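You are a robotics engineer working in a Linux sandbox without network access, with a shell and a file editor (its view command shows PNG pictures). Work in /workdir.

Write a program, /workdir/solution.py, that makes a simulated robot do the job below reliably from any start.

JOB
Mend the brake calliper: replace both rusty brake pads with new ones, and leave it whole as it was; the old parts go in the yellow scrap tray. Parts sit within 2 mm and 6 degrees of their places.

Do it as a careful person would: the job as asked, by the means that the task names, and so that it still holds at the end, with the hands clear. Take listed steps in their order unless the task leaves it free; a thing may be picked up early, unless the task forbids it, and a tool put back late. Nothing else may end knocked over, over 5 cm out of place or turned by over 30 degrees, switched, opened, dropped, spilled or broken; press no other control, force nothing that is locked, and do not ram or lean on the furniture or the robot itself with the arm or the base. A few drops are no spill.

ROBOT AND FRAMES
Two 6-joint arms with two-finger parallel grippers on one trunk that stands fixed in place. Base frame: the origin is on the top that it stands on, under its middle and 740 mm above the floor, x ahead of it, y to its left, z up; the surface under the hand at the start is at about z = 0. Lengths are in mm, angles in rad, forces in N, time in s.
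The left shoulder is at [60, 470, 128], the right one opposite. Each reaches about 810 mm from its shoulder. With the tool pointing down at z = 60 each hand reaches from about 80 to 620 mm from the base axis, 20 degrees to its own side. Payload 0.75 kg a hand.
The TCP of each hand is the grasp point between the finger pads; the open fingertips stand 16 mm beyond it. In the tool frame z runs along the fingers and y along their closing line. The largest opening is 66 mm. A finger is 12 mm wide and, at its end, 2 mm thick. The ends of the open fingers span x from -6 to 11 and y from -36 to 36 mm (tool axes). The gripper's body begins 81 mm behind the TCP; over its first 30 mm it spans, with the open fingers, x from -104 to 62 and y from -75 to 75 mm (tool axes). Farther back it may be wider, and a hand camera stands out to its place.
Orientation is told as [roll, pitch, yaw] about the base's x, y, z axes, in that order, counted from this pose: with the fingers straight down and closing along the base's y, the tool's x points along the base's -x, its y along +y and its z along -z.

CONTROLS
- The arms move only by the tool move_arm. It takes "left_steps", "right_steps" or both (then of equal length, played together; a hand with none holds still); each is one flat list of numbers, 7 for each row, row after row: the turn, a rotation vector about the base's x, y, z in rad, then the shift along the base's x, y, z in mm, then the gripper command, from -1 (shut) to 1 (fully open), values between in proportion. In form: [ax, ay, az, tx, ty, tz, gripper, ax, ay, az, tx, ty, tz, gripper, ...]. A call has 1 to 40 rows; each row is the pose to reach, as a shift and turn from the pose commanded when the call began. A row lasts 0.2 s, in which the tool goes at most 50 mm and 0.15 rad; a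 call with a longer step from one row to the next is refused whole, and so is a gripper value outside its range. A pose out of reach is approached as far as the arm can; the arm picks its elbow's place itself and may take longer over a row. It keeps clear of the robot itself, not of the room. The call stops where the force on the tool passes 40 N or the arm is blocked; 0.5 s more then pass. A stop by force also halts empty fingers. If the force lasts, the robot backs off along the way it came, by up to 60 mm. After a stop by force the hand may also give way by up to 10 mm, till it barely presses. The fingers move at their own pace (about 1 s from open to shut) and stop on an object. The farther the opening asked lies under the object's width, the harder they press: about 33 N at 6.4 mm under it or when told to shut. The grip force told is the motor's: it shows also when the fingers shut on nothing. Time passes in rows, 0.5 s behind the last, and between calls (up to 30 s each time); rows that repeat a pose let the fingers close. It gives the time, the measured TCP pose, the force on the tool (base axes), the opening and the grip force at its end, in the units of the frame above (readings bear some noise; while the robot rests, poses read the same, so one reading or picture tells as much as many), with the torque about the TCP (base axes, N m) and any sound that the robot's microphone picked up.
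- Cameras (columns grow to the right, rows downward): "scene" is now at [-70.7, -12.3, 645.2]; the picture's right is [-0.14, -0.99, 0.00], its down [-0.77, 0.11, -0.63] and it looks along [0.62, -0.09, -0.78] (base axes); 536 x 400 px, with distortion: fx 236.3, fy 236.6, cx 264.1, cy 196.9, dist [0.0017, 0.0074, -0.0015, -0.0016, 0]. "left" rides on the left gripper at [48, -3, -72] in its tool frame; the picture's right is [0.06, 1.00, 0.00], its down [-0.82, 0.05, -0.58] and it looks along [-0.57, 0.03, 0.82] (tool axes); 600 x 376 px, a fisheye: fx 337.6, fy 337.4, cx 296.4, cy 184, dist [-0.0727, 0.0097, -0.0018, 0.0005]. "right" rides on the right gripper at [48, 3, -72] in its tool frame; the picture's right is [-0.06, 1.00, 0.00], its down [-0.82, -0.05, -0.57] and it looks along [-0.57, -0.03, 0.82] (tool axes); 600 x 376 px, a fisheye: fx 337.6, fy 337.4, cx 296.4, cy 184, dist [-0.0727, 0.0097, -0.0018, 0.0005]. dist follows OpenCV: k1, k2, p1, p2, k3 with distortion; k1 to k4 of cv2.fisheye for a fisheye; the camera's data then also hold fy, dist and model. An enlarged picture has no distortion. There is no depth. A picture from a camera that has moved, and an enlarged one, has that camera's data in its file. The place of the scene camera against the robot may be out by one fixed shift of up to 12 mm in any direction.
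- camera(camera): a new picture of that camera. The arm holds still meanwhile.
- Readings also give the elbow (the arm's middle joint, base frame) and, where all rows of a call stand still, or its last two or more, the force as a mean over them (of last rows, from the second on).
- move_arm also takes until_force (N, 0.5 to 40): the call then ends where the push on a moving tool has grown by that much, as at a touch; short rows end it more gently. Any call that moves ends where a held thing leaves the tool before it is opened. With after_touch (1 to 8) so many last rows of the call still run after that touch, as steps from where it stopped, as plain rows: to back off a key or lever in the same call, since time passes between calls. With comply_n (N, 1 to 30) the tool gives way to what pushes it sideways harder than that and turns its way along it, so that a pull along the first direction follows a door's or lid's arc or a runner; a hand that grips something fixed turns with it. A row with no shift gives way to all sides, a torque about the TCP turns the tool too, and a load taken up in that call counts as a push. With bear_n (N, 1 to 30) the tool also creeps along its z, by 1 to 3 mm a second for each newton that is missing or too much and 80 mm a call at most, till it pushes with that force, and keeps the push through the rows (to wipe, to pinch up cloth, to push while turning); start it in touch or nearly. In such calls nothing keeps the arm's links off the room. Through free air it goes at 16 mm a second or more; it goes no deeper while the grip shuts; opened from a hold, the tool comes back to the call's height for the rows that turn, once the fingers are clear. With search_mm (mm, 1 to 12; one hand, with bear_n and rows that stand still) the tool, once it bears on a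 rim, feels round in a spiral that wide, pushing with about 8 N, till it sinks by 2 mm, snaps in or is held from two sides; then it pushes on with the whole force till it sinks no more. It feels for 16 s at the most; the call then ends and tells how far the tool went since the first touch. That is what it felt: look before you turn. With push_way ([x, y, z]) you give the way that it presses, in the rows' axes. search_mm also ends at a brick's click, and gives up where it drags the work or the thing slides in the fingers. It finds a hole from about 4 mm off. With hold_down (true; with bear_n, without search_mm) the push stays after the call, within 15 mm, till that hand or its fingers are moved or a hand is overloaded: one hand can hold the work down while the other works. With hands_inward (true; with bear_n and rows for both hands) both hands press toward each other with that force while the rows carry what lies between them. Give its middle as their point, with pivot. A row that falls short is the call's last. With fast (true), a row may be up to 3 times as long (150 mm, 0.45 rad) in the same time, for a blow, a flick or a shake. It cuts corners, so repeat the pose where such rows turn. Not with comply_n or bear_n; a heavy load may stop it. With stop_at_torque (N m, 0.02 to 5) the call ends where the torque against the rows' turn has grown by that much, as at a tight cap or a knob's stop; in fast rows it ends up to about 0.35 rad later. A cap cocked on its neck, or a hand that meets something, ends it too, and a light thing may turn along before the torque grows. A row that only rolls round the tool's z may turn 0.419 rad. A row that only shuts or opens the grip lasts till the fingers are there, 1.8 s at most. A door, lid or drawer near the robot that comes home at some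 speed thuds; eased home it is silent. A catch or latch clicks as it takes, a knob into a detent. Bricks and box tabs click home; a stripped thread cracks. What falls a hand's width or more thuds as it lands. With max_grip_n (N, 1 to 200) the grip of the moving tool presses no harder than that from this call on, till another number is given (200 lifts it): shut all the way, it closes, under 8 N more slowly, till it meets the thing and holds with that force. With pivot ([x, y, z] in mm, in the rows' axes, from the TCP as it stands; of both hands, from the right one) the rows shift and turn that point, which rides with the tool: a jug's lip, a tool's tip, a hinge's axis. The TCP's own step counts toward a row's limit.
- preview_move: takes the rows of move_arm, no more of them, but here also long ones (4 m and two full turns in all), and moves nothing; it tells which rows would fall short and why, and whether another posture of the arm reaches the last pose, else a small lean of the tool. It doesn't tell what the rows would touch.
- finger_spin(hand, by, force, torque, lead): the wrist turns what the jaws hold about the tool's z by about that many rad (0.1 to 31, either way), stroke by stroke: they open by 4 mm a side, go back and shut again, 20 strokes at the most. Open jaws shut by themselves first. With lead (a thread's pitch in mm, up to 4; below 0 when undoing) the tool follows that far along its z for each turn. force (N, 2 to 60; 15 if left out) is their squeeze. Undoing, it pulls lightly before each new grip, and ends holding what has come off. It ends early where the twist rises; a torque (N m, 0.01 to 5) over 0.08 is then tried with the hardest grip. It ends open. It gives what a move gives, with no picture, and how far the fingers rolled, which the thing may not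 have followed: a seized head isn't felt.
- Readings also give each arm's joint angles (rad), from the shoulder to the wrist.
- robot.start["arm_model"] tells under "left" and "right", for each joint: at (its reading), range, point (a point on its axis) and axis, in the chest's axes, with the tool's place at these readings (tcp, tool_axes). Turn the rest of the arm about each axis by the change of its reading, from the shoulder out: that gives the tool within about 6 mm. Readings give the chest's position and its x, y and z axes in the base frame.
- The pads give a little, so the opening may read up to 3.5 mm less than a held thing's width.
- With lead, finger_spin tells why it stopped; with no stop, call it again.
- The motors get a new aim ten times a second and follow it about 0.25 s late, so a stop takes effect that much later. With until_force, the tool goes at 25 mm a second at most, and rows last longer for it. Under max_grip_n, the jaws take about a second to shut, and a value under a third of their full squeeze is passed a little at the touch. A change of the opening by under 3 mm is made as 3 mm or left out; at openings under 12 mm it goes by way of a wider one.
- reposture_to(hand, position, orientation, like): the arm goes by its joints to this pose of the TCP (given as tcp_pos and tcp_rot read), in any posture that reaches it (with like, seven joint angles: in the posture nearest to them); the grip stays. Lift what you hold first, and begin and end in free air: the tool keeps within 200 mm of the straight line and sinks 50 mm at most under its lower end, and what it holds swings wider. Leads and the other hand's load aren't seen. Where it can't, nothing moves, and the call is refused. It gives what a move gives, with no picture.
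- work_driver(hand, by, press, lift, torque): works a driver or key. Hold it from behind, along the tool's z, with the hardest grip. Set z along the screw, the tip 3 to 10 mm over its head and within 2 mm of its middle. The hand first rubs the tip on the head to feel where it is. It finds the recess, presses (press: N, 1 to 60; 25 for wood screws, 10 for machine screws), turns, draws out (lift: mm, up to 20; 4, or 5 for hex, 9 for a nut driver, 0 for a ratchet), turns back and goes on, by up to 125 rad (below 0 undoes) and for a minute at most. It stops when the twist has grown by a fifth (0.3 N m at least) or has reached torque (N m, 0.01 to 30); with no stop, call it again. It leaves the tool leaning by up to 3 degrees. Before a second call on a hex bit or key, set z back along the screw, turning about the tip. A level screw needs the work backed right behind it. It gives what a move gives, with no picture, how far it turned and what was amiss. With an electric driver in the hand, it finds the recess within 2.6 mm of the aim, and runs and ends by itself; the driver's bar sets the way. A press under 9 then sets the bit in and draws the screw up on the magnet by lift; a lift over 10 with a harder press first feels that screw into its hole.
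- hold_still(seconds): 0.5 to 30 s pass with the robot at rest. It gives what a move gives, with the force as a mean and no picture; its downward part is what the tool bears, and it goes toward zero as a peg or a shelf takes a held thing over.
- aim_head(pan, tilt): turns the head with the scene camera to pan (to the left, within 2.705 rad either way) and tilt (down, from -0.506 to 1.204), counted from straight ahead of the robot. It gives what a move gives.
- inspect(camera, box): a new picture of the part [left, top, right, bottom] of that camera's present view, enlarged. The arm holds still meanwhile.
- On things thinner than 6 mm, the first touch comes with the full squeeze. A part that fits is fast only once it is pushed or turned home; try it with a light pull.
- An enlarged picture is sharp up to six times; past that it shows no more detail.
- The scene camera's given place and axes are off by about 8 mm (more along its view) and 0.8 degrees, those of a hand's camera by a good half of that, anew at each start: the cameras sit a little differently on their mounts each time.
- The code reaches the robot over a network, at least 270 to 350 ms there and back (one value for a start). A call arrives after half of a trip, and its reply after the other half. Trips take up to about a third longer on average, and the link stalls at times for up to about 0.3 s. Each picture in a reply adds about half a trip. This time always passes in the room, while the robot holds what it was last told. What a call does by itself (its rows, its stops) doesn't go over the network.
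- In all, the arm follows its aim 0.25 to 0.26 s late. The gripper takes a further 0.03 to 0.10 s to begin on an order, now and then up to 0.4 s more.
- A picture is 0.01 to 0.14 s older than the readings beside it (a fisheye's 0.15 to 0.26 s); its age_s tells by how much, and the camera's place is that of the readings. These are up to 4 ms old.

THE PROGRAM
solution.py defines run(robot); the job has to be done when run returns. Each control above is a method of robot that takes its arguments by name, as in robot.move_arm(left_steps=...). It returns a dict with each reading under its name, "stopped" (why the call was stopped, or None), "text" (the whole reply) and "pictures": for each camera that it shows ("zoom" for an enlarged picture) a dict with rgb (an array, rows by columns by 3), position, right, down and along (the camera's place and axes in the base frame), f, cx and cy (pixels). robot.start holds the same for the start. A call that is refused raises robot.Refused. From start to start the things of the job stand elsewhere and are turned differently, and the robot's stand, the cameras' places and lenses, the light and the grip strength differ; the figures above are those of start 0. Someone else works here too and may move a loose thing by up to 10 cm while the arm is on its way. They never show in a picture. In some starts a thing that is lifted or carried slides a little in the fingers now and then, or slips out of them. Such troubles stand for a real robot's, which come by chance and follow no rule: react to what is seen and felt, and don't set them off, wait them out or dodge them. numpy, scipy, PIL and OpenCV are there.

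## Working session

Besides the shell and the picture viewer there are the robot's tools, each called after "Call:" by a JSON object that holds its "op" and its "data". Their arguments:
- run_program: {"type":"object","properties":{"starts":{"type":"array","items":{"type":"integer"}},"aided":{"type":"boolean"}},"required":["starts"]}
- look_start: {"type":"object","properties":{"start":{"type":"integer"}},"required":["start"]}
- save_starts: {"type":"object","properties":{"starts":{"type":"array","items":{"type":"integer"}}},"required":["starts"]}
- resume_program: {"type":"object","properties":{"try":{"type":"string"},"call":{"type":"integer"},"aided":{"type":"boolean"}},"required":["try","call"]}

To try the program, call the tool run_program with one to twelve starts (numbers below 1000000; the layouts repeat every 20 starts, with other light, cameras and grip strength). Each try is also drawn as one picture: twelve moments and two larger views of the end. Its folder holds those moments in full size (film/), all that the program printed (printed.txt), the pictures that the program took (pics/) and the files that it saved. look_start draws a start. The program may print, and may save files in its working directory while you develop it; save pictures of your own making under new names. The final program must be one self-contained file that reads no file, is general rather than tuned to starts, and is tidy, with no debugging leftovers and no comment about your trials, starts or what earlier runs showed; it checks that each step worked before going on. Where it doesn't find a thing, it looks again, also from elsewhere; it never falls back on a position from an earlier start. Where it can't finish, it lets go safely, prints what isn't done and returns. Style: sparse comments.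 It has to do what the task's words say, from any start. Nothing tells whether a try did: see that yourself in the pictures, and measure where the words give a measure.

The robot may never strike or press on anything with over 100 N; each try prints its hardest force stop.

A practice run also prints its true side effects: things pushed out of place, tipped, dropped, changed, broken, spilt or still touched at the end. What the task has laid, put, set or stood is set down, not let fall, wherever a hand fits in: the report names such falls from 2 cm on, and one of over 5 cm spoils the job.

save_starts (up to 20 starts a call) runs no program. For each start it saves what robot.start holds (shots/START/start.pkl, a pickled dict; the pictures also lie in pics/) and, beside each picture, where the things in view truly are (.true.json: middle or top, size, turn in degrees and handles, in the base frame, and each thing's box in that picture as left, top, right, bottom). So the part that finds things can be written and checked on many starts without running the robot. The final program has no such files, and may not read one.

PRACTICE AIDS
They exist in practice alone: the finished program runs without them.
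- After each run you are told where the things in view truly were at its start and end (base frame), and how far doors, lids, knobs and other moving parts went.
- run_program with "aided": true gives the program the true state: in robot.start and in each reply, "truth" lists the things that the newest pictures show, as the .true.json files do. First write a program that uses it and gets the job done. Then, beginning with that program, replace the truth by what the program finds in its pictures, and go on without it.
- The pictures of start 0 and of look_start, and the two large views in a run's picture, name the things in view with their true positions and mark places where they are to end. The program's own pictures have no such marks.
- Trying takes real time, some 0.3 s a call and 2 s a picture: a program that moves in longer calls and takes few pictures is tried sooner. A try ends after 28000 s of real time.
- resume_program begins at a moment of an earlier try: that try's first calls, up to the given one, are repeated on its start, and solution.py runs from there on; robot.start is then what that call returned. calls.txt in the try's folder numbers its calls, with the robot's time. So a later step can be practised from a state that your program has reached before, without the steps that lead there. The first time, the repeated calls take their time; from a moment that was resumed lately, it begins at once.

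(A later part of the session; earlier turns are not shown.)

```bash
cd /workdir && cat src/60_job.py
```

```text
# ---------------------------------------------------------------- the job

CLEAR, SINK = 140, 4


def raised(pose, height):
    return shift(Z * height) @ pose


def level(pose, point, axis, facing=None):
    """A level frame at a part's point, with that axis of the part; its y is turned to the side `facing`."""
    T = shift(apply(pose, point)) @ turn(Z * (np.arctan2(pose[1, axis], pose[0, axis]) - axis * np.pi / 2))
    return T if facing is None or T[:3, 1] @ facing > 0 else T @ HALF_TURN


def reachable(arm, places, holds):
    holds = [hold for hold in holds if all(arm.reaches(T @ hold) for T in places)]
    if not holds:
        raise Trouble(f'the work is out of the {arm.side} hand\'s reach')
    return holds


def leaning(*degrees):
    return [upright(lean) for lean in rad(degrees)]


def near(A, B, distance, angle):
    """Compares two poses of a pad at its middle."""
    error = offset(A @ shift(NEW_PAD.middle), B @ shift(NEW_PAD.middle))
    return norm(error[:3]) < distance and norm(error[3:]) < angle


class Job(Bench):
    def station(self, arm, x, y, z):
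        """A level frame that turns the arm's camera to its own side."""
        return shift(x, y, z) @ turn(Z * np.pi * (arm is self.left))

    def park(self, arm, aside=0):
        self.fly(arm, self.station(arm, 230, (430 + aside) * arm.outward, 200) @ upright())

    def choose(self, arm):
        for other in self.arms:
            if other is not arm and other.pose[1, 3] * other.outward < 370:
                self.park(other)
        return arm

    def fly(self, arm, goal):
        here, q = arm.pose, arm.posture(goal)
        way = [raised(T, max(CLEAR - T[2, 3], 0)) for T in (here, goal)]
        if q is not None and abs(q[5] - arm.q[5]) > 2:
            # The wrist may have to roll the long way round.
            way.insert(1, frame(arm.forward((q + arm.q) / 2)[0][:3, :3], (way[0] + way[1])[:3, 3] / 2))
        far = norm(offset(here, goal)[:2]) > 25 or norm(offset(here, goal)[5]) > 0.5
        arm.move(*[T for T in way if far and not any(np.allclose(T, end) for end in (here, goal))], goal)

    # -- looking

    def hover(self, arm, place, distance):
        """Bring the hand's camera over a place; False if it can't get there."""
        T = self.station(arm, *place)
        views = [T @ hold @ shift(0.3 * distance, 0, -distance) for hold in leaning(0, 10, 20)]
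        view = next(filter(arm.reaches, views), None) if place[0] > 50 else None
        if view is not None:
            arm.grip = arm.grip if self.carried(arm) else 1.0
            self.fly(self.choose(arm), view)
        return view is not None

    def viewpoints(self):
        yield self.head
        for arm in self.arms:
            self.park(arm)
        yield self.head
        for arm in self.arms:
            for y in (200, 0, 350):
                if self.hover(arm, (230, y * arm.outward, 0), 260):
                    yield arm

    def find(self, fixture):
        if not fixture.known and not any(self.spot(eye, fixture) for eye in self.viewpoints()):
            raise Trouble(f'the {fixture.name} was not found')

    def hiding_places(self, part):
        last = apply(part.last, part.body.middle) * [1, 1, 0]
        yield last
        for arm in self.arms:
            self.park(arm)
        pic = self.head.look(last + box(-200, 200, -200, 200, 0, 0))
        places = traces(pic, part.colour, self.scene(pic))
        yield from sorted(places[:8], key=lambda place: norm(place - last))[:4]
        yield from (last + 110 * way for way in (X, Y, -Y, -X))

    def locate(self, arm, part):
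        """Look for a part that is not where it was, with either hand; False if it isn't seen."""
        if part.known:
            return True
        for place in self.hiding_places(part):
            for eye in (arm, *(other for other in self.arms if other is not arm)):
                if self.hover(eye, place, 150) and self.make_out(eye, part, place):
                    return True
        return False

    def survey(self, arm, place):
        """A picture of a place on the bench; the fixtures around it are refitted."""
        pic = arm.look(place * (1, 1, 0) + box(-70, 70, -70, 70, 0, 60))
        for fixture in self.fixtures:
            if fixture.known and norm(fixture.pose[:2, 3] - place[:2]) < 60 + fixture.body.corners.max():
                self.track(arm, pic, fixture)
        return pic

    def make_out(self, arm, part, place, again=True):
        pic, pose = self.survey(arm, place), None
        if part is self.pin and self.threaded(part.last):
            pose = self.measure(pic, part, part.last, [self.calliper.pose @ PIN_SEAT])
        pose = self.sight(pic, part, place) if pose is None else pose
        if pose is None:
            return False
        middle = apply(pose, part.body.middle) * (1, 1, 0)
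        if again and norm(middle - place) > 45 and self.hover(arm, middle, 150):
            return self.make_out(arm, part, middle, False)
        part.put(self.support(part, pose), pose)
        return True

    def support(self, part, pose):
        """The fixture in which a part at this pose sits, if any."""
        if part is self.pin:
            return self.calliper if self.threaded(pose) else None
        if self.tray.known and np.all(np.abs(apply(inv(self.tray.pose) @ pose, part.body.points)) < (68, 90, 65)):
            return self.tray
        for fixture, slots in ((self.calliper, PAD_SEATS), (self.stand, STAND_SLOTS)):
            if fixture.known and any(near(pose, fixture.pose @ slot, 6, 0.3) for slot in slots):
                return fixture
        return None

    def check_part(self, arm, part, pic=None):
        pin = part is self.pin
        guesses = [part.pose @ (turn(Y * np.pi / 6) if pin else shift(0, 3.6, 0) @ HALF_TURN)]
        if part.on is arm:
            swings = (0.3, -0.3, 0.6, -0.6, 0.9, -0.9, 1.2, -1.2, 1.5, -1.5)
            guesses += [arm.pose @ T @ part.at for T in (shift(0, 0, -5), *(turn(Y * a) for a in swings))]
        if pic is None or pin:
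            pic = arm.look(part.corners())
        pose = self.measure(pic, part, part.pose, guesses)
        if pose is None:
            raise Lost(part)
        if pin and self.threaded(part.pose):
            # Depth is poorly seen on the head alone, but the holes let the pin only slide and roll.
            eye, axis = pic.pose[:3, 3], part.pose[:3, 1]
            ways = np.c_[axis, eye - apply(pose, HEAD)]
            slid = np.linalg.lstsq(ways, eye - apply(part.pose, HEAD), rcond=None)[0][0]
            pose = part.pose @ shift(0, slid, 0) @ turn(Y * rotvec(inv(part.pose) @ pose)[1])
        if pin and part.on is not self.calliper:
            # The head looks the same every sixth of a turn.
            up = (-arm.pose[:3, 2] if part.on is arm else Z) @ pose[:3, :3]
            roll = np.arctan2(-up[0], up[2]) - np.pi / 12 * self.roll_side()
            pose = pose @ turn(Y * -np.pi / 3 * np.round(roll * 3 / np.pi))
        part.put(part.on, pose)

    def observe(self, arm, fixture, *parts):
        if fixture is None and parts[0].on is None:
            self.survey(arm, parts[0].corners().mean(0))
        pic = arm.look(np.vstack([t.corners() for t in (fixture, *parts) if t]))
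        if fixture and not self.track(arm, pic, fixture):
            raise Lost(fixture)
        for part in parts:
            self.check_part(arm, part, pic)

    # -- handling

    def line_up(self, arm, goal, fixture, *parts, within=0.8, point=(0, 0, 0), speed=30):
        for _ in range(6):
            arm.settle(goal(), within, point, speed)
            self.observe(arm, fixture, *parts)
            if norm(apply(goal(), point) - apply(arm.pose, point)) < 1.5 * within:
                return
        raise Trouble(f'the {arm.side} hand could not be lined up')

    def grasp(self, arm, part, goal, width):
        fixture = part.on
        arm.grip = (width + (13 if fixture else 10)) / 33 - 1
        self.fly(self.choose(arm), raised(goal(), 50))
        self.line_up(arm, lambda: raised(goal(), 50), fixture, part, within=6)
        self.line_up(arm, lambda: raised(goal(), 22), fixture, part, within=1.5, speed=10)
        self.line_up(arm, lambda: raised(goal(), 0 if fixture else 2 * SINK), fixture, part, speed=5)
        if not fixture:
            arm.press(goal, -Z, 7, step=3)
        pose = part.pose
        arm.open(0)
        if abs(arm.opening - width) > max(3, width / 4):
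            raise Trouble(f'the {part.name} was not gripped')
        part.put(arm, pose)
        self.observe(arm, fixture, part)

    def lift(self, arm, part, height):
        top = raised(arm.pose, height)
        if arm.press(lambda: top, Z, 14, step=10) > 5:
            raise Trouble(f'the {part.name} does not come out')

    def release(self, arm, part, fixture, rise):
        pose = part.pose
        arm.open(arm.opening + 12)
        part.put(fixture, pose)
        arm.move(raised(arm.pose, rise), speed=10)

    def lay(self, arm, part, fixture, spot):
        """Set the held part down on spot(), as flat as the hand's lean allows."""
        def goal(height, hold):
            T = spot() @ hold @ part.at
            toppled = T[:2, 3] + 25 * unit(T[:2, 2])
            return shift(spot()[:3, 3] - np.r_[toppled, apply(T, part.body.points)[:, 2].min() - height]) @ spot() @ hold
        holds = [hold for hold in leaning(10, 20, 30, 40, 0, -10) if apply(goal(0, hold), CAMERA_CORNER)[2] > 35]
        holds = reachable(arm, [raised(spot(), height) for height in (10, 50)], holds)
        # A pad topples more readily onto its back than onto its lining.
        hold = min(holds, key=lambda hold: apply(goal(0, hold) @ part.at, part.body.middle - 12 * Y)[2])
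        self.fly(arm, goal(70, hold))
        self.line_up(arm, lambda: goal(70, hold), fixture, part, within=8)
        self.line_up(arm, lambda: goal(15, hold), fixture, part, within=3, speed=15)
        arm.press(lambda: goal(0 if fixture else -10, hold), -Z, 2, step=4)
        self.release(arm, part, fixture, 50)
        part.lose()

    # -- parts that have fallen

    def lay_aside(self, part, taker):
        """Set a held part down on a free spot of the bench, where the taker reaches it."""
        def reached(place):
            return all(arm.reaches(raised(self.station(arm, *place), 30) @ hold)
                       for arm in {part.on, taker} for hold in leaning(0, 20))

        def space(place):
            return min(55, *(body.gap(apply(inv(T), [place + 5 * Z])) for body, T in self.obstacles(part)))

        grid = [(x, y * taker.outward, 0) for y in [*range(0, 340, 20), *range(-20, -200, -20)]
                for x in [*range(20, -150, -20), 40, 60]]
        places = [place for place in self.calliper.pose[:3, 3] * (1, 1, 0) + grid
                  if place[0] > 120 and all(norm((place - arm.points[1])[:2]) > 290 for arm in self.arms)]
        place = next(filter(reached, sorted(places, key=space, reverse=True)), None)
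        if place is None:
            raise Trouble(f'there is no place for the {part.name}')
        spot = self.station(part.on, *place)
        self.lay(self.choose(part.on), part, None, lambda: spot)

    def pick_up(self, taker, part):
        """Take a stray part, by its ear or head if the fingers have room there, and with the taker if it can."""
        def goal(grip, side, hold):
            pose, (point, across, _) = part.pose, grips[grip]
            x = side * unit(np.cross(pose[:3, 1], Z) if part is self.pin else pose[:3, :3] @ across)
            y = unit(np.cross(Z, x))
            return frame(np.c_[x, y, np.cross(x, y)], apply(pose, point)) @ hold

        # To bring a part to its seat, the hand's camera has to be at the end that has the head or the ear.
        grips, end = (PIN_GRIPS, -part.pose[:3, 1]) if part is self.pin else (PAD_GRIPS, part.pose[:3, 2])
        back = max(t.corners()[:, 0].max() for t in self.fixtures if t.known) + 70
        holds = [turn(Z * yaw) @ hold for yaw in (0, -0.2, 0.2) for hold in leaning(12, 0, 25, -12, -25)]
        options = []
        for grip, hold, side in product(range(len(grips)), holds, (1, -1)):
            T, hand = goal(grip, side, hold), hand_model(grips[grip][2] + 10)
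            backwards = T[:3, 0] @ end < -0.45
            if T[2, 2] > -0.75 or backwards and grip == 0:
                continue
            room = min(1.5, *(self.room(hand, raised(T, height), part) for height in (3, 20)))
            beyond = max(apply(T, hand.points)[:, 0].max() - back, 0)
            for arm in self.arms:
                if room > -5 and all(arm.reaches(raised(T, height)) for height in (0, 60, CLEAR - T[2, 3])):
                    merit = room - (grip > 0) - 0.5 * backwards - 2 * (arm is not taker) - 1.2 * part.tried.count((arm, grip))
                    options.append((merit - 0.03 * beyond, arm, grip, side, hold))
        if not options:
            raise Trouble(f'the {part.name} cannot be got at')
        _, arm, grip, side, hold = max(options, key=lambda option: option[0])
        part.tried.append((arm, grip))
        self.grasp(arm, part, lambda: raised(goal(grip, side, hold), -SINK), grips[grip][2])
        part.tried.clear()

        def headroom(way):
            return min(body.gap(apply(inv(T) @ shift(way + Z * height) @ part.pose, part.body.points))
                       for body, T in self.obstacles(part) for height in (15, 25, 35, 45))
        if headroom(0) < 2:
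            way = max((30 * unit(way * (1, 1, 0)) for way in (end, part.pose[:3, 3] - self.calliper.pose[:3, 3])),
                      key=headroom)
            arm.move(raised(arm.pose, 5), shift(way + Z * 8) @ arm.pose, speed=4)
        self.lift(arm, part, 56)
        self.observe(arm, None, part)

    def straighten(self, arm, pad, seat):
        """Swing a pad upright between the fingers: hook its lower edge under the housing and wipe it up the side."""
        def hold_at(flipped):
            over = level(self.calliper.pose @ seat, EAR, 0, -Y if flipped else Y)
            return reachable(arm, [over, raised(over, 61)], leaning(10, 15, 20, 25, 30, 0, -10, -20, -30))[0]

        def goal(y, z, swing=0):
            T = hold @ turn(Y * swing) @ pad.at
            edge = apply(T, pad.body.points[pad.body.points[:, 2] < 3]).max(0)
            return self.calliper.pose @ shift(-T[0, 3], y - edge[1], z - edge[2]) @ hold

        hold, up = hold_at(False), hold_at((upright() @ pad.at)[0, 0] * seat[0, 0] < 0)[2, :3]
        swing = np.arctan2(np.cross(pad.at[:3, 2], up)[1], pad.at[:3, 2] @ up)
        if swing < 0 or goal(-32, 28)[2, 3] < 15 or 'swing' in pad.tried:
            return
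        pad.tried.append('swing')
        self.fly(self.choose(arm), goal(-40, 80))
        self.line_up(arm, lambda: goal(-40, 80), self.calliper, pad, within=4)
        self.line_up(arm, lambda: goal(-32, 28), self.calliper, pad, within=1.2, speed=8)
        hooked = goal(-21.5, 28)
        arm.move(hooked, raised(hooked, max(52 - hooked[2, 3], 0)), goal(-25, 50, swing), speed=2.5)
        pad.at = turn(Y * swing) @ pad.at
        arm.move(shift(-Y * 10) @ arm.pose, shift(0, -14, 50) @ arm.pose, speed=8)
        self.observe(arm, self.calliper, pad)

    def retrieve(self, arm, part, seat=None):
        """See that a part sits in a fixture, or else is held by this arm so that it can be brought to the seat."""
        def by_handle():
            return part.on is arm and norm(apply(part.at, HEAD if part is self.pin else EAR)) < 12

        def fit_to_go():
            if seat is None:
                return part.on is arm
            hand = self.calliper.pose @ seat @ inv(part.at)
            reached = all(arm.posture(raised(hand, height), 0.02) is not None for height in (0, 60))
            return by_handle() and hand[2, 2] < -0.72 and reached

        for _ in range(5):
            if part is not self.pin and by_handle() and not fit_to_go():
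                self.straighten(arm, part, seat)
            if part.on in self.arms and not fit_to_go():
                self.lay_aside(part, arm)
            if not self.locate(arm, part):
                raise Trouble(f'the {part.name} was not found')
            if part.on:
                return
            self.pick_up(arm, part)
        raise Trouble(f'the {part.name} could not be picked up')

    # -- the pin

    def pin_out(self):
        return -(inv(self.calliper.pose @ PIN_SEAT) @ self.pin.pose)[1, 3]

    def threaded(self, pose):
        T = inv(self.calliper.pose @ PIN_SEAT) @ pose
        x, y, z = apply(T, POINT)
        return y > 2 and np.hypot(x, z) < 6 and T[1, 1] > 0.9

    def pin_goal(self, out):
        return self.calliper.pose @ PIN_SEAT @ shift(0, -out, 0) @ inv(self.pin.at)

    def slide_pin(self, out, limit):
        way = self.calliper.pose[:3, 1] * np.sign(self.pin_out() - out)
        return self.right.press(lambda: self.pin_goal(out), way, limit, lambda: self.check_part(self.right, self.pin),
                                until='snap')

    def roll_side(self):
        """The way that the pin is let tip onto a flat: the hand has to lean the other way to put it back."""
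        return 1 if self.calliper.pose[0, 3] > 220 else -1

    def remove_pin(self):
        arm, pin = self.choose(self.right), self.pin
        self.find(self.rest)
        if not self.locate(arm, pin):
            raise Trouble('the pad pin was not found')
        if pin.on is self.calliper:
            def head():
                return raised(level(self.calliper.pose @ PIN_SEAT, HEAD - Y * self.pin_out(), 1), -4.5)
            places = head(), raised(head(), 65), self.rest.pose @ PIN_ON_REST
            hold = reachable(arm, places, leaning(10, 5, 15, 20, 25))[0]
            self.grasp(arm, pin, lambda: head() @ hold, 12)
            if self.slide_pin(56, 34) > 4:
                raise Trouble('the pin does not come out')
            self.observe(arm, self.calliper, pin)
        if pin.on in self.arms or pin.pose[2, 3] > 30:
            self.retrieve(arm, pin, PIN_SEAT)
        if pin.on is not arm:
            return

        def goal(height):
            return raised(self.rest.pose @ PIN_ON_REST @ turn(Y * 0.1 * self.roll_side()) @ inv(pin.at), height)
        self.fly(self.choose(arm), shift(Y * 20) @ goal(70))
        self.observe(arm, self.rest, pin)
        self.line_up(arm, lambda: goal(30), self.rest, pin, within=4, speed=20)
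        self.line_up(arm, lambda: goal(6), self.rest, pin, within=1.2, speed=6)
        arm.press(lambda: goal(0), -Z, 3, step=3)
        self.release(arm, pin, self.rest, 30)
        pin.at = pin.at @ shift(2.8 * self.roll_side(), 0, -0.7) @ turn(Y * (np.pi / 6 - 0.1) * self.roll_side())
        self.observe(arm, self.rest, pin)

    def fit_pin(self):
        arm, pin = self.right, self.pin
        self.find(self.rest)
        self.retrieve(self.choose(arm), pin, PIN_SEAT)
        if pin.on is self.rest:
            def head():
                return raised(level(pin.pose, HEAD, 1), -3.2)
            seat = self.calliper.pose @ PIN_SEAT @ inv(pin.pose) @ head()
            hold = reachable(arm, [seat, raised(seat, 65), head()], leaning(10, 5, 15, 20, 25))[0]
            self.grasp(arm, pin, lambda: head() @ hold, 12)
            arm.move(raised(arm.pose, 20), speed=8)
        if pin.on is arm:
            self.fly(self.choose(arm), raised(self.pin_goal(64), 20))
            for out, within in ((60, 2), (51, 0.6)):
                self.line_up(arm, lambda: self.pin_goal(out), self.calliper, pin, within=within,
                             point=apply(pin.at, POINT), speed=8)
            if self.slide_pin(32, 8) > 2:
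                raise Trouble('the pin does not enter its hole')
            self.observe(arm, self.calliper, pin)
            self.slide_pin(-2.5, 32)
            self.observe(arm, self.calliper, pin)
            self.release(arm, pin, self.calliper, 30)
            self.observe(arm, self.calliper, pin)
        if self.pin_out() > 1:
            self.push_pin()
        if self.pin_out() > 1.5:
            raise Trouble('the pin is not home')

    def push_pin(self):
        """Press on the pin's head with the side of the shut fingers."""
        arm = self.right

        def behind(out):
            return self.calliper.pose @ PIN_SEAT @ shift(0, -22 - out, -4)
        hold = reachable(arm, [behind(0), raised(behind(0), 30)], leaning(20, 15, 25, 10))[0]
        arm.grip = -1.0
        self.fly(arm, raised(behind(self.pin_out() + 6), 25) @ hold)
        for up, within in ((25, 2), (0, 1)):
            self.line_up(arm, lambda: raised(behind(self.pin_out() + 6), up) @ hold, self.calliper, within=within)
        arm.press(lambda: behind(-4) @ hold, self.calliper.pose[:3, 1], 32)
        out = max(-(inv(behind(0)) @ arm.pose)[1, 3], 0)
        self.pin.at = shift(Y * (self.pin_out() - out)) @ self.pin.at
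        arm.move(behind(out + 8) @ hold, speed=4)
        arm.grip = -0.2
        arm.move(raised(behind(out - 10), 30) @ hold, speed=10)
        self.observe(arm, self.calliper, self.pin)

    # -- the pads

    def seated(self, pad, seat, within=2):
        return pad.known and near(pad.pose, self.calliper.pose @ seat, within, rad(5))

    def draw_pad(self, arm, pad, *places):
        def ear():
            return raised(level(pad.pose, EAR, 0, -arm.outward * Y), -SINK)
        fixture = pad.on
        hold = reachable(arm, [ear(), raised(ear(), 65), *places], leaning(10, 15, 20, 25, 30))[0]
        self.grasp(arm, pad, lambda: ear() @ hold, 20)
        self.lift(arm, pad, 25 if fixture is self.stand else 56)
        self.observe(arm, fixture, pad)

    def scrap(self, pad):
        arm, tray = self.left, self.tray
        self.find(tray)
        if not self.locate(arm, pad):
            return
        self.retrieve(arm, pad)
        if pad.on is tray:
            return
        if pad.on is not arm:
            self.draw_pad(arm, pad)
        # From close by the tray's ends are out of view.
        if self.hover(arm, tray.pose[:3, 3], 150) and not self.track(arm, arm.look(), tray, 0.72):
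            tray.lose()
            self.find(tray)
        y = 30 if pad is self.old[0] else -30
        self.lay(self.choose(arm), pad, tray, lambda: level(tray.pose, (0, 0, 4), 0, -Y) @ shift(0, y, 0))
        if self.locate(arm, pad) and pad.on is not tray:
            raise Trouble('the rusty pad is not in the tray')

    def fit_pad(self, seat):
        arm, flip = self.right, seat @ inv(PAD_SEATS[0])
        self.find(self.stand)
        done = [pad for pad in self.new if pad.on is self.calliper and any(self.seated(pad, T) for T in PAD_SEATS)]
        if any(self.seated(pad, seat) for pad in done):
            return
        pad = max((pad for pad in self.new if pad not in done),
                  key=lambda pad: pad.pose[:3, 1] @ flip[:3, 1] if pad.on is self.stand else 2 + (pad.on is arm))
        self.retrieve(arm, pad, seat)
        if pad.on is not arm:
            self.draw_pad(arm, pad, raised(level(self.calliper.pose @ seat, EAR, 0, Y), 61))
            self.retrieve(arm, pad, seat)

        def goal(y, z):
            return self.calliper.pose @ flip @ shift(0, y, z) @ inv(pad.at)
        self.fly(self.choose(arm), goal(-9, 100))
        for y, z, within in ((-9, 100, 2.5), (-10.5, 71, 0.8)):
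            self.line_up(arm, lambda: goal(y, z), self.calliper, pad, within=within, point=pad.at[:3, 3], speed=6)
        arm.press(lambda: goal(-10.6, 38.5), -Z, 11)
        self.observe(arm, self.calliper, pad)
        if self.seated(pad, seat, 3):
            self.release(arm, pad, self.calliper, 30)
            self.observe(arm, self.calliper, pad)
        if pad.on is arm or not self.seated(pad, seat):
            raise Trouble('the new pad does not go into its seat')

    # -- the whole

    def recover(self, trouble):
        """Note what has been lost, and bring the hands up clear of the work."""
        for arm in self.arms:
            arm.read(self.robot.hold_still(seconds=1))
            for part in self.carried(arm):
                if arm.opening < 2:
                    part.lose()
            if self.pin.on is arm and self.threaded(self.pin.pose):
                if self.pin_out() < 24 or self.slide_pin(58, 12) > 6:
                    self.release(arm, self.pin, self.calliper, 30)
            if not self.carried(arm) and arm.grip < -0.9:
                arm.open(arm.opening + 12)
            if arm.pose[2, 3] < CLEAR:
                arm.move(raised(arm.pose, CLEAR - arm.pose[2, 3]), speed=8)
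        thing = getattr(trouble, 'thing', None)
        if thing and thing.known and thing is not self.calliper and thing.on not in self.arms:
            thing.lose()

    def persist(self, step, *args):
        trouble = None
        for _ in range(8):
            try:
                if trouble:
                    self.recover(trouble)
                return step(*args)
            except (Trouble, self.robot.Refused) as error:
                trouble = error
        raise Trouble(trouble)

    def prepare(self):
        for arm in self.arms:
            arm.grip = 0.0
            for aside in (0, 50, -50):
                self.park(arm, aside)
                if arm.calibrate(arm.look(apply(arm.pose, box(-15, 15, -35, 35, -20, 10)))):
                    break
        for fixture in self.fixtures:
            self.find(fixture)

    def mend(self):
        self.persist(self.prepare)
        self.persist(self.remove_pin)
        for pad in self.old[::-1]:
            self.persist(self.scrap, pad)
        for seat in PAD_SEATS[::-1]:
            self.persist(self.fit_pad, seat)
        self.persist(self.fit_pin)

    def withdraw(self):
        for arm in self.arms:
            for part in self.carried(arm):
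                self.lay_aside(part, arm)
            self.park(arm)

    def undone(self):
        pads = all(any(pad.on is self.calliper and self.seated(pad, T) for pad in self.new) for T in PAD_SEATS)
        pin = pads and self.pin.on is self.calliper and self.pin_out() < 1.5
        return [text for text, done in (('rusty pads into the scrap tray', all(pad.on is self.tray for pad in self.old)),
                                        ('new pads into the calliper', pads), ('pin back home', pin)) if not done]


def run(robot):
    job = Job(robot)
    for stage in (job.mend, lambda: job.persist(job.withdraw)):
        try:
            stage()
        except Trouble as trouble:
            print('Gave up:', trouble)
    print('Not done: ' + ', '.join(job.undone()) if job.undone() else 'Done.')
```

```bash
cd /workdir && cat src/10_geometry.py src/20_models.py src/30_vision.py
```

```text
"""Replace the two pads of a brake calliper.

Every part is found by fitting a 3D model to the camera pictures, and the hands are steered by those fits.
Frames are 4x4 matrices, lengths are in mm.
"""
from itertools import product

import cv2
import numpy as np
from scipy.spatial import ConvexHull
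from scipy.spatial.transform import Rotation

inv, norm, rad = np.linalg.inv, np.linalg.norm, np.radians
X, Y, Z = np.eye(3)


# ---------------------------------------------------------------- frames

def frame(R, p=(0, 0, 0)):
    T = np.eye(4)
    T[:3, :3], T[:3, 3] = R, p
    return T


def shift(*p):
    return frame(np.eye(3), np.ravel(p))


def turn(v):
    return frame(Rotation.from_rotvec(v).as_matrix())


def rotvec(T):
    return Rotation.from_matrix(T[:3, :3]).as_rotvec()


def apply(T, P):
    return np.asarray(P, float) @ T[:3, :3].T + T[:3, 3]


def unit(v):
    return v / np.maximum(norm(v, axis=-1, keepdims=True), 1e-12)


def offset(A, B):
    """Shift and turn, in the common frame, that take A to B."""
    return np.r_[B[:3, 3] - A[:3, 3], rotvec(B @ inv(A))]


def nudge(T, d):
    return frame((turn(d[3:]) @ T)[:3, :3], T[:3, 3] + d[:3])


def heading(T):
    return np.arctan2(T[1, 0], T[0, 0])


# ---------------------------------------------------------------- models

OTHER, GREEN, IRON, BLACK, STEEL, LINING, GOLD, YELLOW, RUST, RED, WOOD, MIRROR, MASK = range(13)
# Mean and spread of log(r/g), log(g/b) and log brightness.
COLOURS = np.array([
    [0, 0, 0, 1, 1, 1],
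    [-0.28, 0.13, 4.5, 0.09, 0.09, 0.7],
    [0.03, 0.02, 4.3, 0.07, 0.08, 0.55],
    [0.04, 0.10, 3.8, 0.10, 0.30, 0.45],
    [0.00, 0.03, 5.1, 0.09, 0.11, 0.6],
    [0.05, 0.05, 4.5, 0.08, 0.09, 0.8],
    [0.21, 0.70, 4.5, 0.09, 0.22, 0.8],
    [0.18, 0.95, 5.0, 0.12, 0.45, 0.6],
    [0.41, 0.36, 4.2, 0.10, 0.16, 0.7],
    [0.95, 0.12, 4.3, 0.32, 0.17, 0.8],
    [0.18, 0.26, 4.9, 0.06, 0.08, 0.6],
    [-0.08, 0.06, 4.6, 0.20, 0.15, 1.0],
    [0, 0, 0, 1, 1, 1]], np.float32)


def prism(outline, axis, lo, hi):
    outline = np.asarray(outline, float)
    return np.vstack([np.insert(outline, axis, h, 1) for h in (lo, hi)])


def box(x0, x1, y0, y1, z0, z1):
    return prism([(x0, y0), (x1, y0), (x1, y1), (x0, y1)], 2, z0, z1)


def lathe(a, b, axis, profile, sides=24, phase=0.0):
    t = phase + np.arange(sides) * 2 * np.pi / sides
    return np.vstack([np.insert(np.c_[a + r * np.cos(t), b + r * np.sin(t)], axis, h, 1) for h, r in profile])


def mirrored(half):
    return np.vstack([half, np.multiply(half, [-1, 1])])


def rounded(hx, hy, z0, z1, r):
    ball = lathe(0, 0, 2, [(r * np.sin(a), r * np.cos(a)) for a in rad(np.arange(-90, 91, 22.5))], 16)
    return np.vstack([ball + corner for corner in box(r - hx, hx - r, r - hy, hy - r, z0 + r, z1 - r)])


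class Body:
    """A union of convex solids, each (points, colour); those in `hiding` only hide what lies behind them."""

    def __init__(self, solids, hiding=()):
        self.shape, self.solids, edges = solids, [], []
        for k, (points, colour) in enumerate([*solids, *hiding]):
            hull = ConvexHull(points)
            planes = hull.equations[np.unique(hull.equations.round(4), axis=0, return_index=True)[1]]
            middle = (points.max(0) + points.min(0)) / 2
            self.solids.append((planes, colour, middle, norm(points - middle, axis=1).max()))
            for face, (corners, beside) in enumerate(zip(hull.simplices, hull.neighbors)):
                for c, other in enumerate(beside):
                    n1, n2 = hull.equations[face, :3], hull.equations[other, :3]
                    if k < len(solids) and other > face and n1 @ n2 < 0.99999:
                        edges.append(np.r_[points[np.delete(corners, c)].ravel(), n1, n2])
        self.edges = np.array(edges)
        self.points = np.linspace(self.edges[:, :3], self.edges[:, 3:6], 12).reshape(-1, 3)
        self.corners = box(*np.c_[self.points.min(0), self.points.max(0)].ravel())
        self.middle = self.corners.mean(0)

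    def gap(self, P):
        """About how far the nearest of the points keeps off the body."""
        return min((P @ planes[:, :3].T + planes[:, 3]).max(1).min() for planes, *_ in self.solids)

    def cast(self, eye, rays):
        far, colours, normals = np.full(len(rays), np.inf), np.zeros(len(rays), int), np.zeros((len(rays), 3))
        for planes, colour, middle, radius in self.solids:
            v = middle - eye
            near = np.flatnonzero(v @ v - (rays @ v) ** 2 < radius ** 2)
            slope = rays[near] @ planes[:, :3].T
            slope[np.abs(slope) < 1e-9] = 1e-9
            t = -(planes[:, :3] @ eye + planes[:, 3]) / slope
            entry = np.where(slope < 0, t, -np.inf)
            t_in, t_out = entry.max(1), np.where(slope > 0, t, np.inf).min(1)
            hit = (t_in < t_out) & (t_in > 0) & (t_in < far[near])
            k = near[hit]
            far[k], colours[k], normals[k] = t_in[hit], colour, planes[entry[hit].argmax(1), :3]
        return far, colours, normals


def calliper_model():
    """Origin under the middle of the base plate; the pin enters along +y."""
    housing = rounded(47.2, 26, 30, 64.3, 6.9)
    solids = [(box(-64, 64, -74.1, 74.1, 0.3, 7.6), IRON),
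              (lathe(-18, 40, 2, [(69, 7), (74, 7)], 6), STEEL),
              (lathe(18, 42, 2, [(68, 4), (76, 4)], 12), IRON),
              (prism(mirrored([(1.7, 40), (1.7, 61.8), (0.7, 64.4)]), 0, -38.8, 38.8), STEEL)]
    hiding = [(lathe(-18, 40, 2, [(60, 8), (69, 8)]), MASK), (box(-44, 44, -20, 20, 38, 40), OTHER),
              (box(-25, 25, -18, 18, 7, 31), IRON)]
    for s in (-1, 1):
        side, end = housing.copy(), housing.copy()
        side[:, 1] = s * np.maximum(s * side[:, 1], 14.6)
        end[:, 0] = s * np.maximum(s * end[:, 0], 42)
        solids += [(side, GOLD), (end, GOLD),
                   (lathe(0, 81, 1, [(s * 13.4, 8.55), (s * 22.55, 8.55)]), GOLD),
                   (prism(mirrored([(12, 63), (8.5, 81)]), 1, s * 13.45, s * 22.5), GOLD),
                   (lathe(s * 18, 46, 1, [(20, 16.5), (47, 16.5), (50, 13.5)]), GOLD),
                   (lathe(s * 51.4, 47.2, 1, [(-4, 5.8), (-2, 7.8), (14.7, 7.8), (16.7, 5.8)]), GOLD)]
        solids += [(lathe(s * 53, t * 63, 2, [(7.6, 4.1), (11, 4.1)], 6), STEEL) for t in (-1, 1)]
        hiding += [(prism([(s * 44, 36), (s * 44, 54), (s * 84, 40), (s * 84, 16), (s * 70, 16)], 1, -11, -4), IRON),
                   (lathe(s * 51.4, 47.2, 1, [(16, 7), (37, 7)], 12), IRON)]
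    return Body(solids, hiding)


def pad_model(colour):
    """Origin in the middle of the back's lower edge; the lining faces +y and the ear points along z."""
    solids = [(prism(mirrored([(35.2, 0), (38, 3), (38, 25), (33, 29), (10, 31)]), 1, 0, 3.6), colour),
              (prism(mirrored([(10, 25), (10, 47), (6, 51)]), 1, 0, 3.6), colour)]
    solids += [(prism([(s * 0.8, 3.6), (s * 33.4, 3.6), (s * 31.6, 8.9), (s * 0.8, 8.9)], 2, 2.4, 26), LINING)
               for s in (-1, 1)]
    return Body(solids, [(lathe(0, 41, 1, [(-0.02, 3.75), (3.62, 3.75)], 12), OTHER)])


def fingers(opening, near, far, colour):
    """Tool axes, with the origin midway between the fingertips."""
    return [(np.vstack([box(-4.92 - 0.366 * s, 4.92 + 0.2 * s, side * (opening / 2 - 0.14 + 0.102 * s),
                            side * (opening / 2 + 1.56 + 0.443 * min(s, 55)), -s, -s) for s in (near, far)]), colour)
            for side in (-1, 1)]


def finger_model(opening, colour):
    return Body(fingers(opening, 0, 30, colour), fingers(opening, 29, 70, colour))


def hand_model(opening):
    """The whole hand, with a margin that grows away from the fingertips."""
    solids = [points for points, _ in fingers(opening, 0, 30, BLACK) + fingers(opening, 29, 70, BLACK)]
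    solids += [box(-108, 60, -75, 75, -130, -97), box(20, 72, -24, 24, -130, -78)]
    return Body([(P - 0.08 * np.sign(P) * P[:, 2:] * (1, 1, 0), BLACK) for P in solids])


BENCH = Body([(box(-200, 700, -700, 700, -100, 0), GREEN)], [(lathe(0, 0, 2, [(0, 62), (400, 30)], 8), MASK)])
CALLIPER, OLD_PAD, NEW_PAD = calliper_model(), pad_model(RUST), pad_model(RED)
TRAY = Body([(np.vstack([lathe(x, y, 2, [(0, 7.5), (26, 9.8), (28, 9.8)], 16)
                         for x in (-54.7, 54.7) for y in (-75.1, 75.1)]), YELLOW)])
# The pin's origin is under its head, and it points along +y.
PIN = Body([(lathe(0, 0, 1, [(-16, 6.95), (0, 6.95)], 6, np.pi / 2), MIRROR),
            (lathe(0, 0, 1, [(0, 2.5), (43, 2.5), (47, 1)], 12), STEEL)])
STAND = Body([(box(-26, 26, -40, 40, 0, 6), WOOD)]
             + [(box(-26, 26, y0, y1, 6, 19.7), WOOD) for y0, y1 in ((-40, -30), (-20, 20), (30, 40))])
REST = Body([(box(-20, 20, -26, 26, 0, 4), WOOD), (box(-20, 20, -23.7, -15.7, 4, 10.5), WOOD),
             (box(-20, 20, 12.3, 20.3, 4, 14), WOOD)])

EAR, HEAD, POINT = np.array([(0, 1.8, 41), (0, -10, 0), (0, 47, 0)])
# Where a part can be gripped, the proper place first: point, closing axis and width.
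PAD_GRIPS = [(EAR, X, 20), ((22, 1.8, 15), Z, 28), ((-22, 1.8, 15), Z, 28)]
PIN_GRIPS = [(HEAD, X, 12), ((0, 12, 0), X, 5), ((0, 25, 0), X, 5)]
CAMERA_CORNER = (72, 0, -78)
HALF_TURN = turn(Z * np.pi)
PIN_SEAT = shift(0, -22.5, 81)
PIN_ON_REST = shift(0, -12, 17.4)
PAD_SEATS = [T @ shift(0, -10.8, 40) @ turn(X * -0.02) for T in (np.eye(4), HALF_TURN)]
STAND_SLOTS = [T @ shift(0, -29.25, 6.3) @ turn(X * -0.05) for T in (np.eye(4), HALF_TURN)]
# ---------------------------------------------------------------- vision

def features(rgb, blur=1.0):
    x = np.log(cv2.GaussianBlur(rgb.astype(np.float32), (0, 0), blur) + 10)
    return np.dstack([x[..., 0] - x[..., 1], x[..., 1] - x[..., 2], x.mean(2)])


def likeness(F, colour):
    c = COLOURS[colour]
    return np.exp(-0.5 * np.sum(((F - c[..., :3]) / c[..., 3:]) ** 2, -1))


def sample(image, uv):
    uv = uv.astype(np.float32)
    return cv2.remap(image, uv[..., 0], uv[..., 1], cv2.INTER_LINEAR, borderMode=cv2.BORDER_REPLICATE)


class Picture:
    def __init__(self, data, tint=0.0):
        self.data, self.rgb = data, np.asarray(data['rgb'])
        self.size = np.array(self.rgb.shape[1::-1])
        self.focal = np.array([data['f'], data.get('fy', data['f'])])
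        self.centre = np.array([data['cx'], data['cy']])
        axes = np.array([data['right'], data['down'], data['along']]).T
        self.pose = frame(Rotation.from_matrix(axes).as_matrix(), data['position'])
        self.features = features(self.rgb) - np.float32(tint)
        self.aim, self.maps = np.eye(4), {}

    def map(self, colour):
        if colour not in self.maps:
            self.maps[colour] = np.sqrt(likeness(self.features, colour))
        return self.maps[colour]

    def tint(self):
        """The camera's colour cast, judged by the green bench."""
        bench = self.features[likeness(self.features, GREEN) > 0.3]
        return np.r_[np.median(bench[:, :2], 0) - COLOURS[GREEN, :2], 0] if len(bench) > 2000 else np.zeros(3)

    def project(self, P):
        xy = P[..., :2] / np.maximum(P[..., 2:], 1e-3)
        r = np.maximum(norm(xy, axis=-1, keepdims=True), 1e-9)
        if self.data.get('model') == 'fisheye':
            xy = xy / r * np.arctan(r) * np.polyval(np.r_[self.data['dist'][::-1], 1], np.arctan(r) ** 2)
        elif 'dist' in self.data:
            k1, k2, p1, p2, k3 = self.data['dist']
            xy = xy * (np.polyval([k3, k2, k1, 1], r * r) + 2 * (xy @ [p2, p1])[..., None]) + r * r * [p2, p1]
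        return self.centre + self.focal * xy

    def rays(self, uv):
        uv = np.asarray(uv, float)
        xy = (uv - self.centre) / self.focal
        for _ in range(25 if 'dist' in self.data else 0):
            miss = (uv - self.project(np.insert(xy, 2, 1, -1))) / self.focal
            grow = 1 + 0.5 * np.sum(xy * xy, -1, keepdims=True) if self.data.get('model') == 'fisheye' else 1
            xy = xy + miss * grow
        return unit(np.insert(xy, 2, 1, -1))

    def inside(self, uv, margin=3):
        return np.all((uv > margin) & (uv < self.size - 1 - margin), -1)


def shoot(robot, camera, lens, tint, points):
    """A camera's whole view, or an enlarged picture of points given in its frame."""
    if points is None:
        return Picture(robot.camera(camera=camera)['pictures'][camera], tint)
    uv = lens.project(points)
    half = np.clip(np.ptp(uv, axis=0).max() / 2, 0.17 * lens.focal[0], lens.size[1] / 2)
    middle = np.clip((uv.min(0) + uv.max(0)) / 2, half, lens.size - half)
    reply = robot.inspect(camera=camera, box=[int(v) for v in (*(middle - half), *(middle + half))])
    return Picture(reply['pictures']['zoom'], tint)


def cast(scene, rays):
    """Distance, colour and normal of what each ray meets in a list of (body, pose in the camera's frame)."""
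    far, colours, normals = np.full(len(rays), 1e4), np.zeros(len(rays), int), np.zeros((len(rays), 3))
    for body, T in scene:
        R = T[:3, :3]
        t, c, n = body.cast(-R.T @ T[:3, 3], rays @ R)
        k = t < far
        far[k], colours[k], normals[k] = t[k], c[k], n[k] @ R.T
    return far, colours, normals


def outline(body, T, others, count=700, gap=0.25):
    """Points on the body's visible edges, with the way across each and the colours on its two sides."""
    E = body.edges
    front1, front2 = (np.sum(E[:, k:k + 3] * (inv(T)[:3, 3] - E[:, :3]), 1) > 0 for k in (6, 9))
    E = E[(front1 != front2) | (front1 & (np.sum(E[:, 6:9] * E[:, 9:], 1) < 0.8))]
    span = E[:, 3:6] - E[:, :3]
    ends = np.cumsum(norm(span, axis=1))
    at = np.arange(0.2, ends[-1], max(0.5, ends[-1] / count / 2))
    k = np.searchsorted(ends, at)
    along = unit(span[k])
    P = E[k, 3:6] - along * (ends[k] - at)[:, None]
    Q = apply(T, P)
    across = unit(np.cross(Q, along @ T[:3, :3].T))
    scene = [(body, T), *others]
    (t1, c1, n1), (t2, c2, n2) = (cast(scene, unit(Q + s * gap * across)) for s in (-1, 1))
    distance = norm(Q, axis=1)
    seen = (np.maximum(t1, t2) > distance - 1) & (np.abs(np.minimum(t1, t2) - distance) < 4) & (Q[:, 2] > 20)
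    crease = (np.abs(t1 - t2) > 4) | (np.sum(n1 * n2, 1) < 0.8)
    seen &= ((c1 != c2) | crease & (c1 != YELLOW)) & (c1 != MASK) & (c2 != MASK)
    return P[seen], along[seen], (across @ T[:3, :3])[seen], np.c_[c1, c2][seen]


def match_edges(pic, T, edges, reach):
    """For each model point, the likeliest picture edge within `reach` mm."""
    uv = pic.project(apply(T, edges[0]))
    P, along, across, colours = (e[pic.inside(uv)] for e in edges)
    if len(P) < 12:
        return None
    uv = pic.project(apply(T, P))
    tangent = unit(pic.project(apply(T, P + 0.1 * along)) - uv)
    step = (pic.project(apply(T, P + 0.1 * across)) - uv) * 10
    normal = tangent[:, ::-1] * [-1, 1]
    scale = np.median(np.abs(np.sum(step * normal, 1)))
    normal *= np.sign(np.sum(step * normal, 1))[:, None]
    pixels = max(reach * scale, 2.0)
    pitch = max(0.5, pixels / 20)
    side = int(np.ceil(2.5 / pitch))
    s = np.arange(-int(pixels / pitch) - side, int(pixels / pitch) + side + 1) * pitch
    line = uv[:, None] + s[:, None] * normal[:, None]
    image = cv2.GaussianBlur(np.sqrt(pic.rgb / np.float32(255)), (0, 0), max(0.8, pitch))
    profile = sum(sample(image, line + k * tangent[:, None]) for k in (-1.5, 0, 1.5)) / 3
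    slope = norm(np.gradient(profile, axis=1), axis=2) / min(pitch, 1)
    F = sample(pic.features, line)
    own1, own2 = likeness(F, colours[:, :1]), likeness(F, colours[:, 1:])
    fit1 = np.where(colours[:, :1] == OTHER, 1 - 0.8 * own2, own1)[:, :-2 * side]
    fit2 = np.where(colours[:, 1:] == OTHER, 1 - 0.8 * own1, own2)[:, 2 * side:]
    before, here, after = (slope[:, side + k:len(s) - side + k] for k in (-1, 0, 1))
    s = s[side:-side]
    quality = ((here >= before) & (here > after)) * np.clip(here / 0.04 - 0.15, 0, 1)
    quality = quality * np.sqrt(np.minimum(2 * fit1 + 0.02, 1) * np.minimum(2 * fit2 + 0.02, 1))
    best = np.arange(len(P)), (quality * (1 + 4 * np.minimum(here, 0.1)) * np.exp(-(s / pixels) ** 2)).argmax(1)
    bend = np.minimum(before - 2 * here + after, -1e-6)[best]
    found = s[best[1]] + pitch * np.clip(0.5 * (before - after)[best] / bend, -0.5, 0.5)
    return P, uv + found[:, None] * normal, normal, quality[best], pixels


def fit(pic, body, T, others=(), reaches=(4, 2.5, 1.5, 0.8, 0.5), spread=(20, 0.2), guess=None):
    """Refine a pose in the camera's frame. Also returns the share of edges found and the pose's covariance."""
    centred = shift(body.middle)
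    guess = (T if guess is None else guess) @ centred
    prior = np.repeat(spread, 6 // len(spread)) ** -2.0
    for reach in reaches:
        matched = match_edges(pic, T, outline(body, T, others), reach)
        if matched is None:
            return T, 0.0, np.diag(1 / prior)
        P, target, normal, quality, pixels = matched
        C, P = T @ centred, P - body.middle

        def miss(pose):
            return np.sum((pic.project(apply(pose, P)) - target) * normal, 1)

        for k in range(6):
            r = miss(C)
            J = np.array([(miss(C @ nudge(np.eye(4), d)) - r) / d.sum() for d in np.diag([1e-3] * 3 + [1e-5] * 3)]).T
            width = max(pixels * 0.6 * 0.75 ** k, 0.6)
            w = quality / (1 + (r / width) ** 2) ** 2 / (2 * width) ** 2
            drift = offset(np.eye(4), inv(guess) @ C)
            covariance = inv(J.T @ (J * w[:, None]) + np.diag(prior))
            C = C @ nudge(np.eye(4), -covariance @ (J.T @ (w * r) + prior * drift))
        T = C @ inv(centred)
        share = np.mean((np.abs(miss(C)) < 0.5 * pixels) & (quality > 0.25))
    return T, share, covariance


def search(pic, body, T, others=(), reach=20, grid=48, steps=33):
    """Slide the model across the picture, by up to `reach` mm, to where its colours agree best."""
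    def lattice(margin):
        ends = uv.min(0) - margin, uv.max(0) + margin
        return np.stack(np.meshgrid(*np.linspace(*np.clip(ends, -0.15 * pic.size, 1.15 * pic.size), grid).T), -1)

    uv, middle = pic.project(apply(T, body.corners)), apply(T, body.middle)
    border, pixels = 0.1 * np.ptp(uv, axis=0).max(), reach * pic.focal[0] / norm(middle)
    points, window = lattice(border).reshape(-1, 2), lattice(border + pixels)
    far, colours, _ = cast([(body, T)], pic.rays(points))
    on = (colours != OTHER) & (colours != MASK)
    around = (cv2.dilate(on.reshape(grid, grid).astype(np.uint8), np.ones((7, 7))).ravel() > 0) & (far > 1e3)
    if on.sum() < 10 or middle[2] < 20 or np.any(window[-1, -1] < window[0, 0] + 5):
        return T, -1.0
    free = (cast(others, pic.rays(window.reshape(-1, 2)))[0] > np.median(far[on])).reshape(grid, grid)
    free = np.float32(free & pic.inside(window, 0))
    steps = np.linspace(-pixels, pixels, steps)
    shifts = np.stack(np.meshgrid(steps, steps), -1).reshape(-1, 2)

    def agreement(colour, k):
        if not k.any():
            return 0
        at = shifts[:, None] + points[k]
        seen = sample(free, (at - window[0, 0]) / (window[1, 1] - window[0, 0]))
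        return np.mean(seen * (sample(pic.map(colour), at) - 0.35), 1)

    weights = {colour: np.sqrt(np.sum(colours == colour)) for colour in np.unique(colours[on])}
    score = sum(w * (agreement(c, colours == c) - 0.7 * agreement(c, around)) for c, w in weights.items())
    score = score / sum(weights.values()) - 0.02 * np.sum((shifts / pixels) ** 2, 1)
    start = np.clip(pic.project(middle), 0, pic.size)
    a, b = pic.rays([start, start + shifts[score.argmax()]])
    return turn(np.cross(a, b)) @ T, score.max()


def on_level(pic, directions, height):
    """Where rays of the camera meet a level plane."""
    d = directions @ pic.pose[:3, :3].T
    return pic.pose[:3, 3] + d * (height - pic.pose[2, 3]) / np.minimum(d[..., 2:], -1e-3)


def search_level(pic, body, pose, turns, others=(), reach=20):
    """The best (score, pose) among poses turned about the vertical and shifted along the bench."""
    middle, found = apply(pose, body.middle), []
    for angle in turns:
        turned = shift(middle) @ turn(Z * angle) @ shift(-middle) @ pose
        T, score = search(pic, body, inv(pic.pose) @ turned, others, reach, grid=32, steps=15)
        found.append((score, shift(on_level(pic, apply(T, body.middle), middle[2]) - middle) @ turned))
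    return max(found, key=lambda f: f[0])


def blobs(pic, body, colour, others):
    """Poses that stand the body on each place within the arms' range that shows its main colour."""
    size = np.ptp(body.corners, axis=0).max() * pic.focal[0] / pic.pose[2, 3]
    like = cv2.GaussianBlur(pic.map(colour), (0, 0), size / 5)
    peaks = (like == cv2.dilate(like, np.ones((int(size / 2) + 1,) * 2))) & (like > 0.1)
    rays = pic.rays(np.argwhere(peaks)[np.argsort(-like[peaks]), ::-1])
    P = on_level(pic, rays, body.middle[2])
    wanted = (P[:, 0] > -60) & (P[:, 0] < 560) & (np.abs(P[:, 1]) < 500) & (cast(others, rays)[0] > 5e3)
    return [shift(p - body.middle) for p in P[wanted][:8]]


def traces(pic, colour, scene, grid=150):
    """Places on the scene that show a colour out of place, the clearest first. The picture's colour maps are
    left showing only what the scene doesn't explain."""
    rays = pic.rays(np.stack(np.meshgrid(*np.linspace((0, 0), pic.size - 1, grid).T), -1).reshape(-1, 2))
    far, colours, _ = cast([*scene, (BENCH, inv(pic.pose))], rays)
    expected = cv2.resize(colours.reshape(grid, grid).astype(np.uint8), pic.size, interpolation=cv2.INTER_NEAREST)
    explained = np.zeros(expected.shape, np.float32)
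    for c in np.unique(expected):
        there = cv2.dilate(np.uint8(expected == c), np.ones((9, 9)))
        plain = pic.features[..., 2] < np.median(pic.features[expected == c, 2]) + (0.35 if c == IRON else 9)
        explained = np.maximum(explained, there * (1 if c == MASK else plain * np.minimum(1.5 * pic.map(c), 1)))
    for c in range(MASK):
        pic.maps[c] = np.minimum(2 * pic.map(c), 1) * (1 - explained)
    odd = cv2.resize(pic.map(colour), (grid, grid), interpolation=cv2.INTER_AREA)
    cell = np.median(far) / pic.focal[0] * pic.size[0] / grid
    odd = cv2.GaussianBlur(odd, (0, 0), 10 / cell) - cv2.GaussianBlur(odd, (0, 0), 40 / cell)
    peaks = np.flatnonzero((odd == cv2.dilate(odd, np.ones((int(50 / cell) + 1,) * 2))) & (odd > 0.03))
    peaks = peaks[np.argsort(-odd.ravel()[peaks])]
    return apply(pic.pose, rays[peaks] * (far[peaks, None] - 6))



def glint(pic, T):
    """How much brighter than both its surroundings the shaft of a pin at this pose is, along most of its length."""
    across = unit(np.cross(T[:3, 1], T[:3, 3]))
    P = apply(T, np.outer(np.arange(3, 42, 2), Y))[:, None] + np.outer([-5, -1.5, -0.75, 0, 0.75, 1.5, 5], across)
    light = sample(pic.features[..., 2], pic.project(P))
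    return np.clip(np.percentile(light[:, 1:-1].max(1) - light[:, [0, -1]].max(1), 35), -0.5, 0.5)
```

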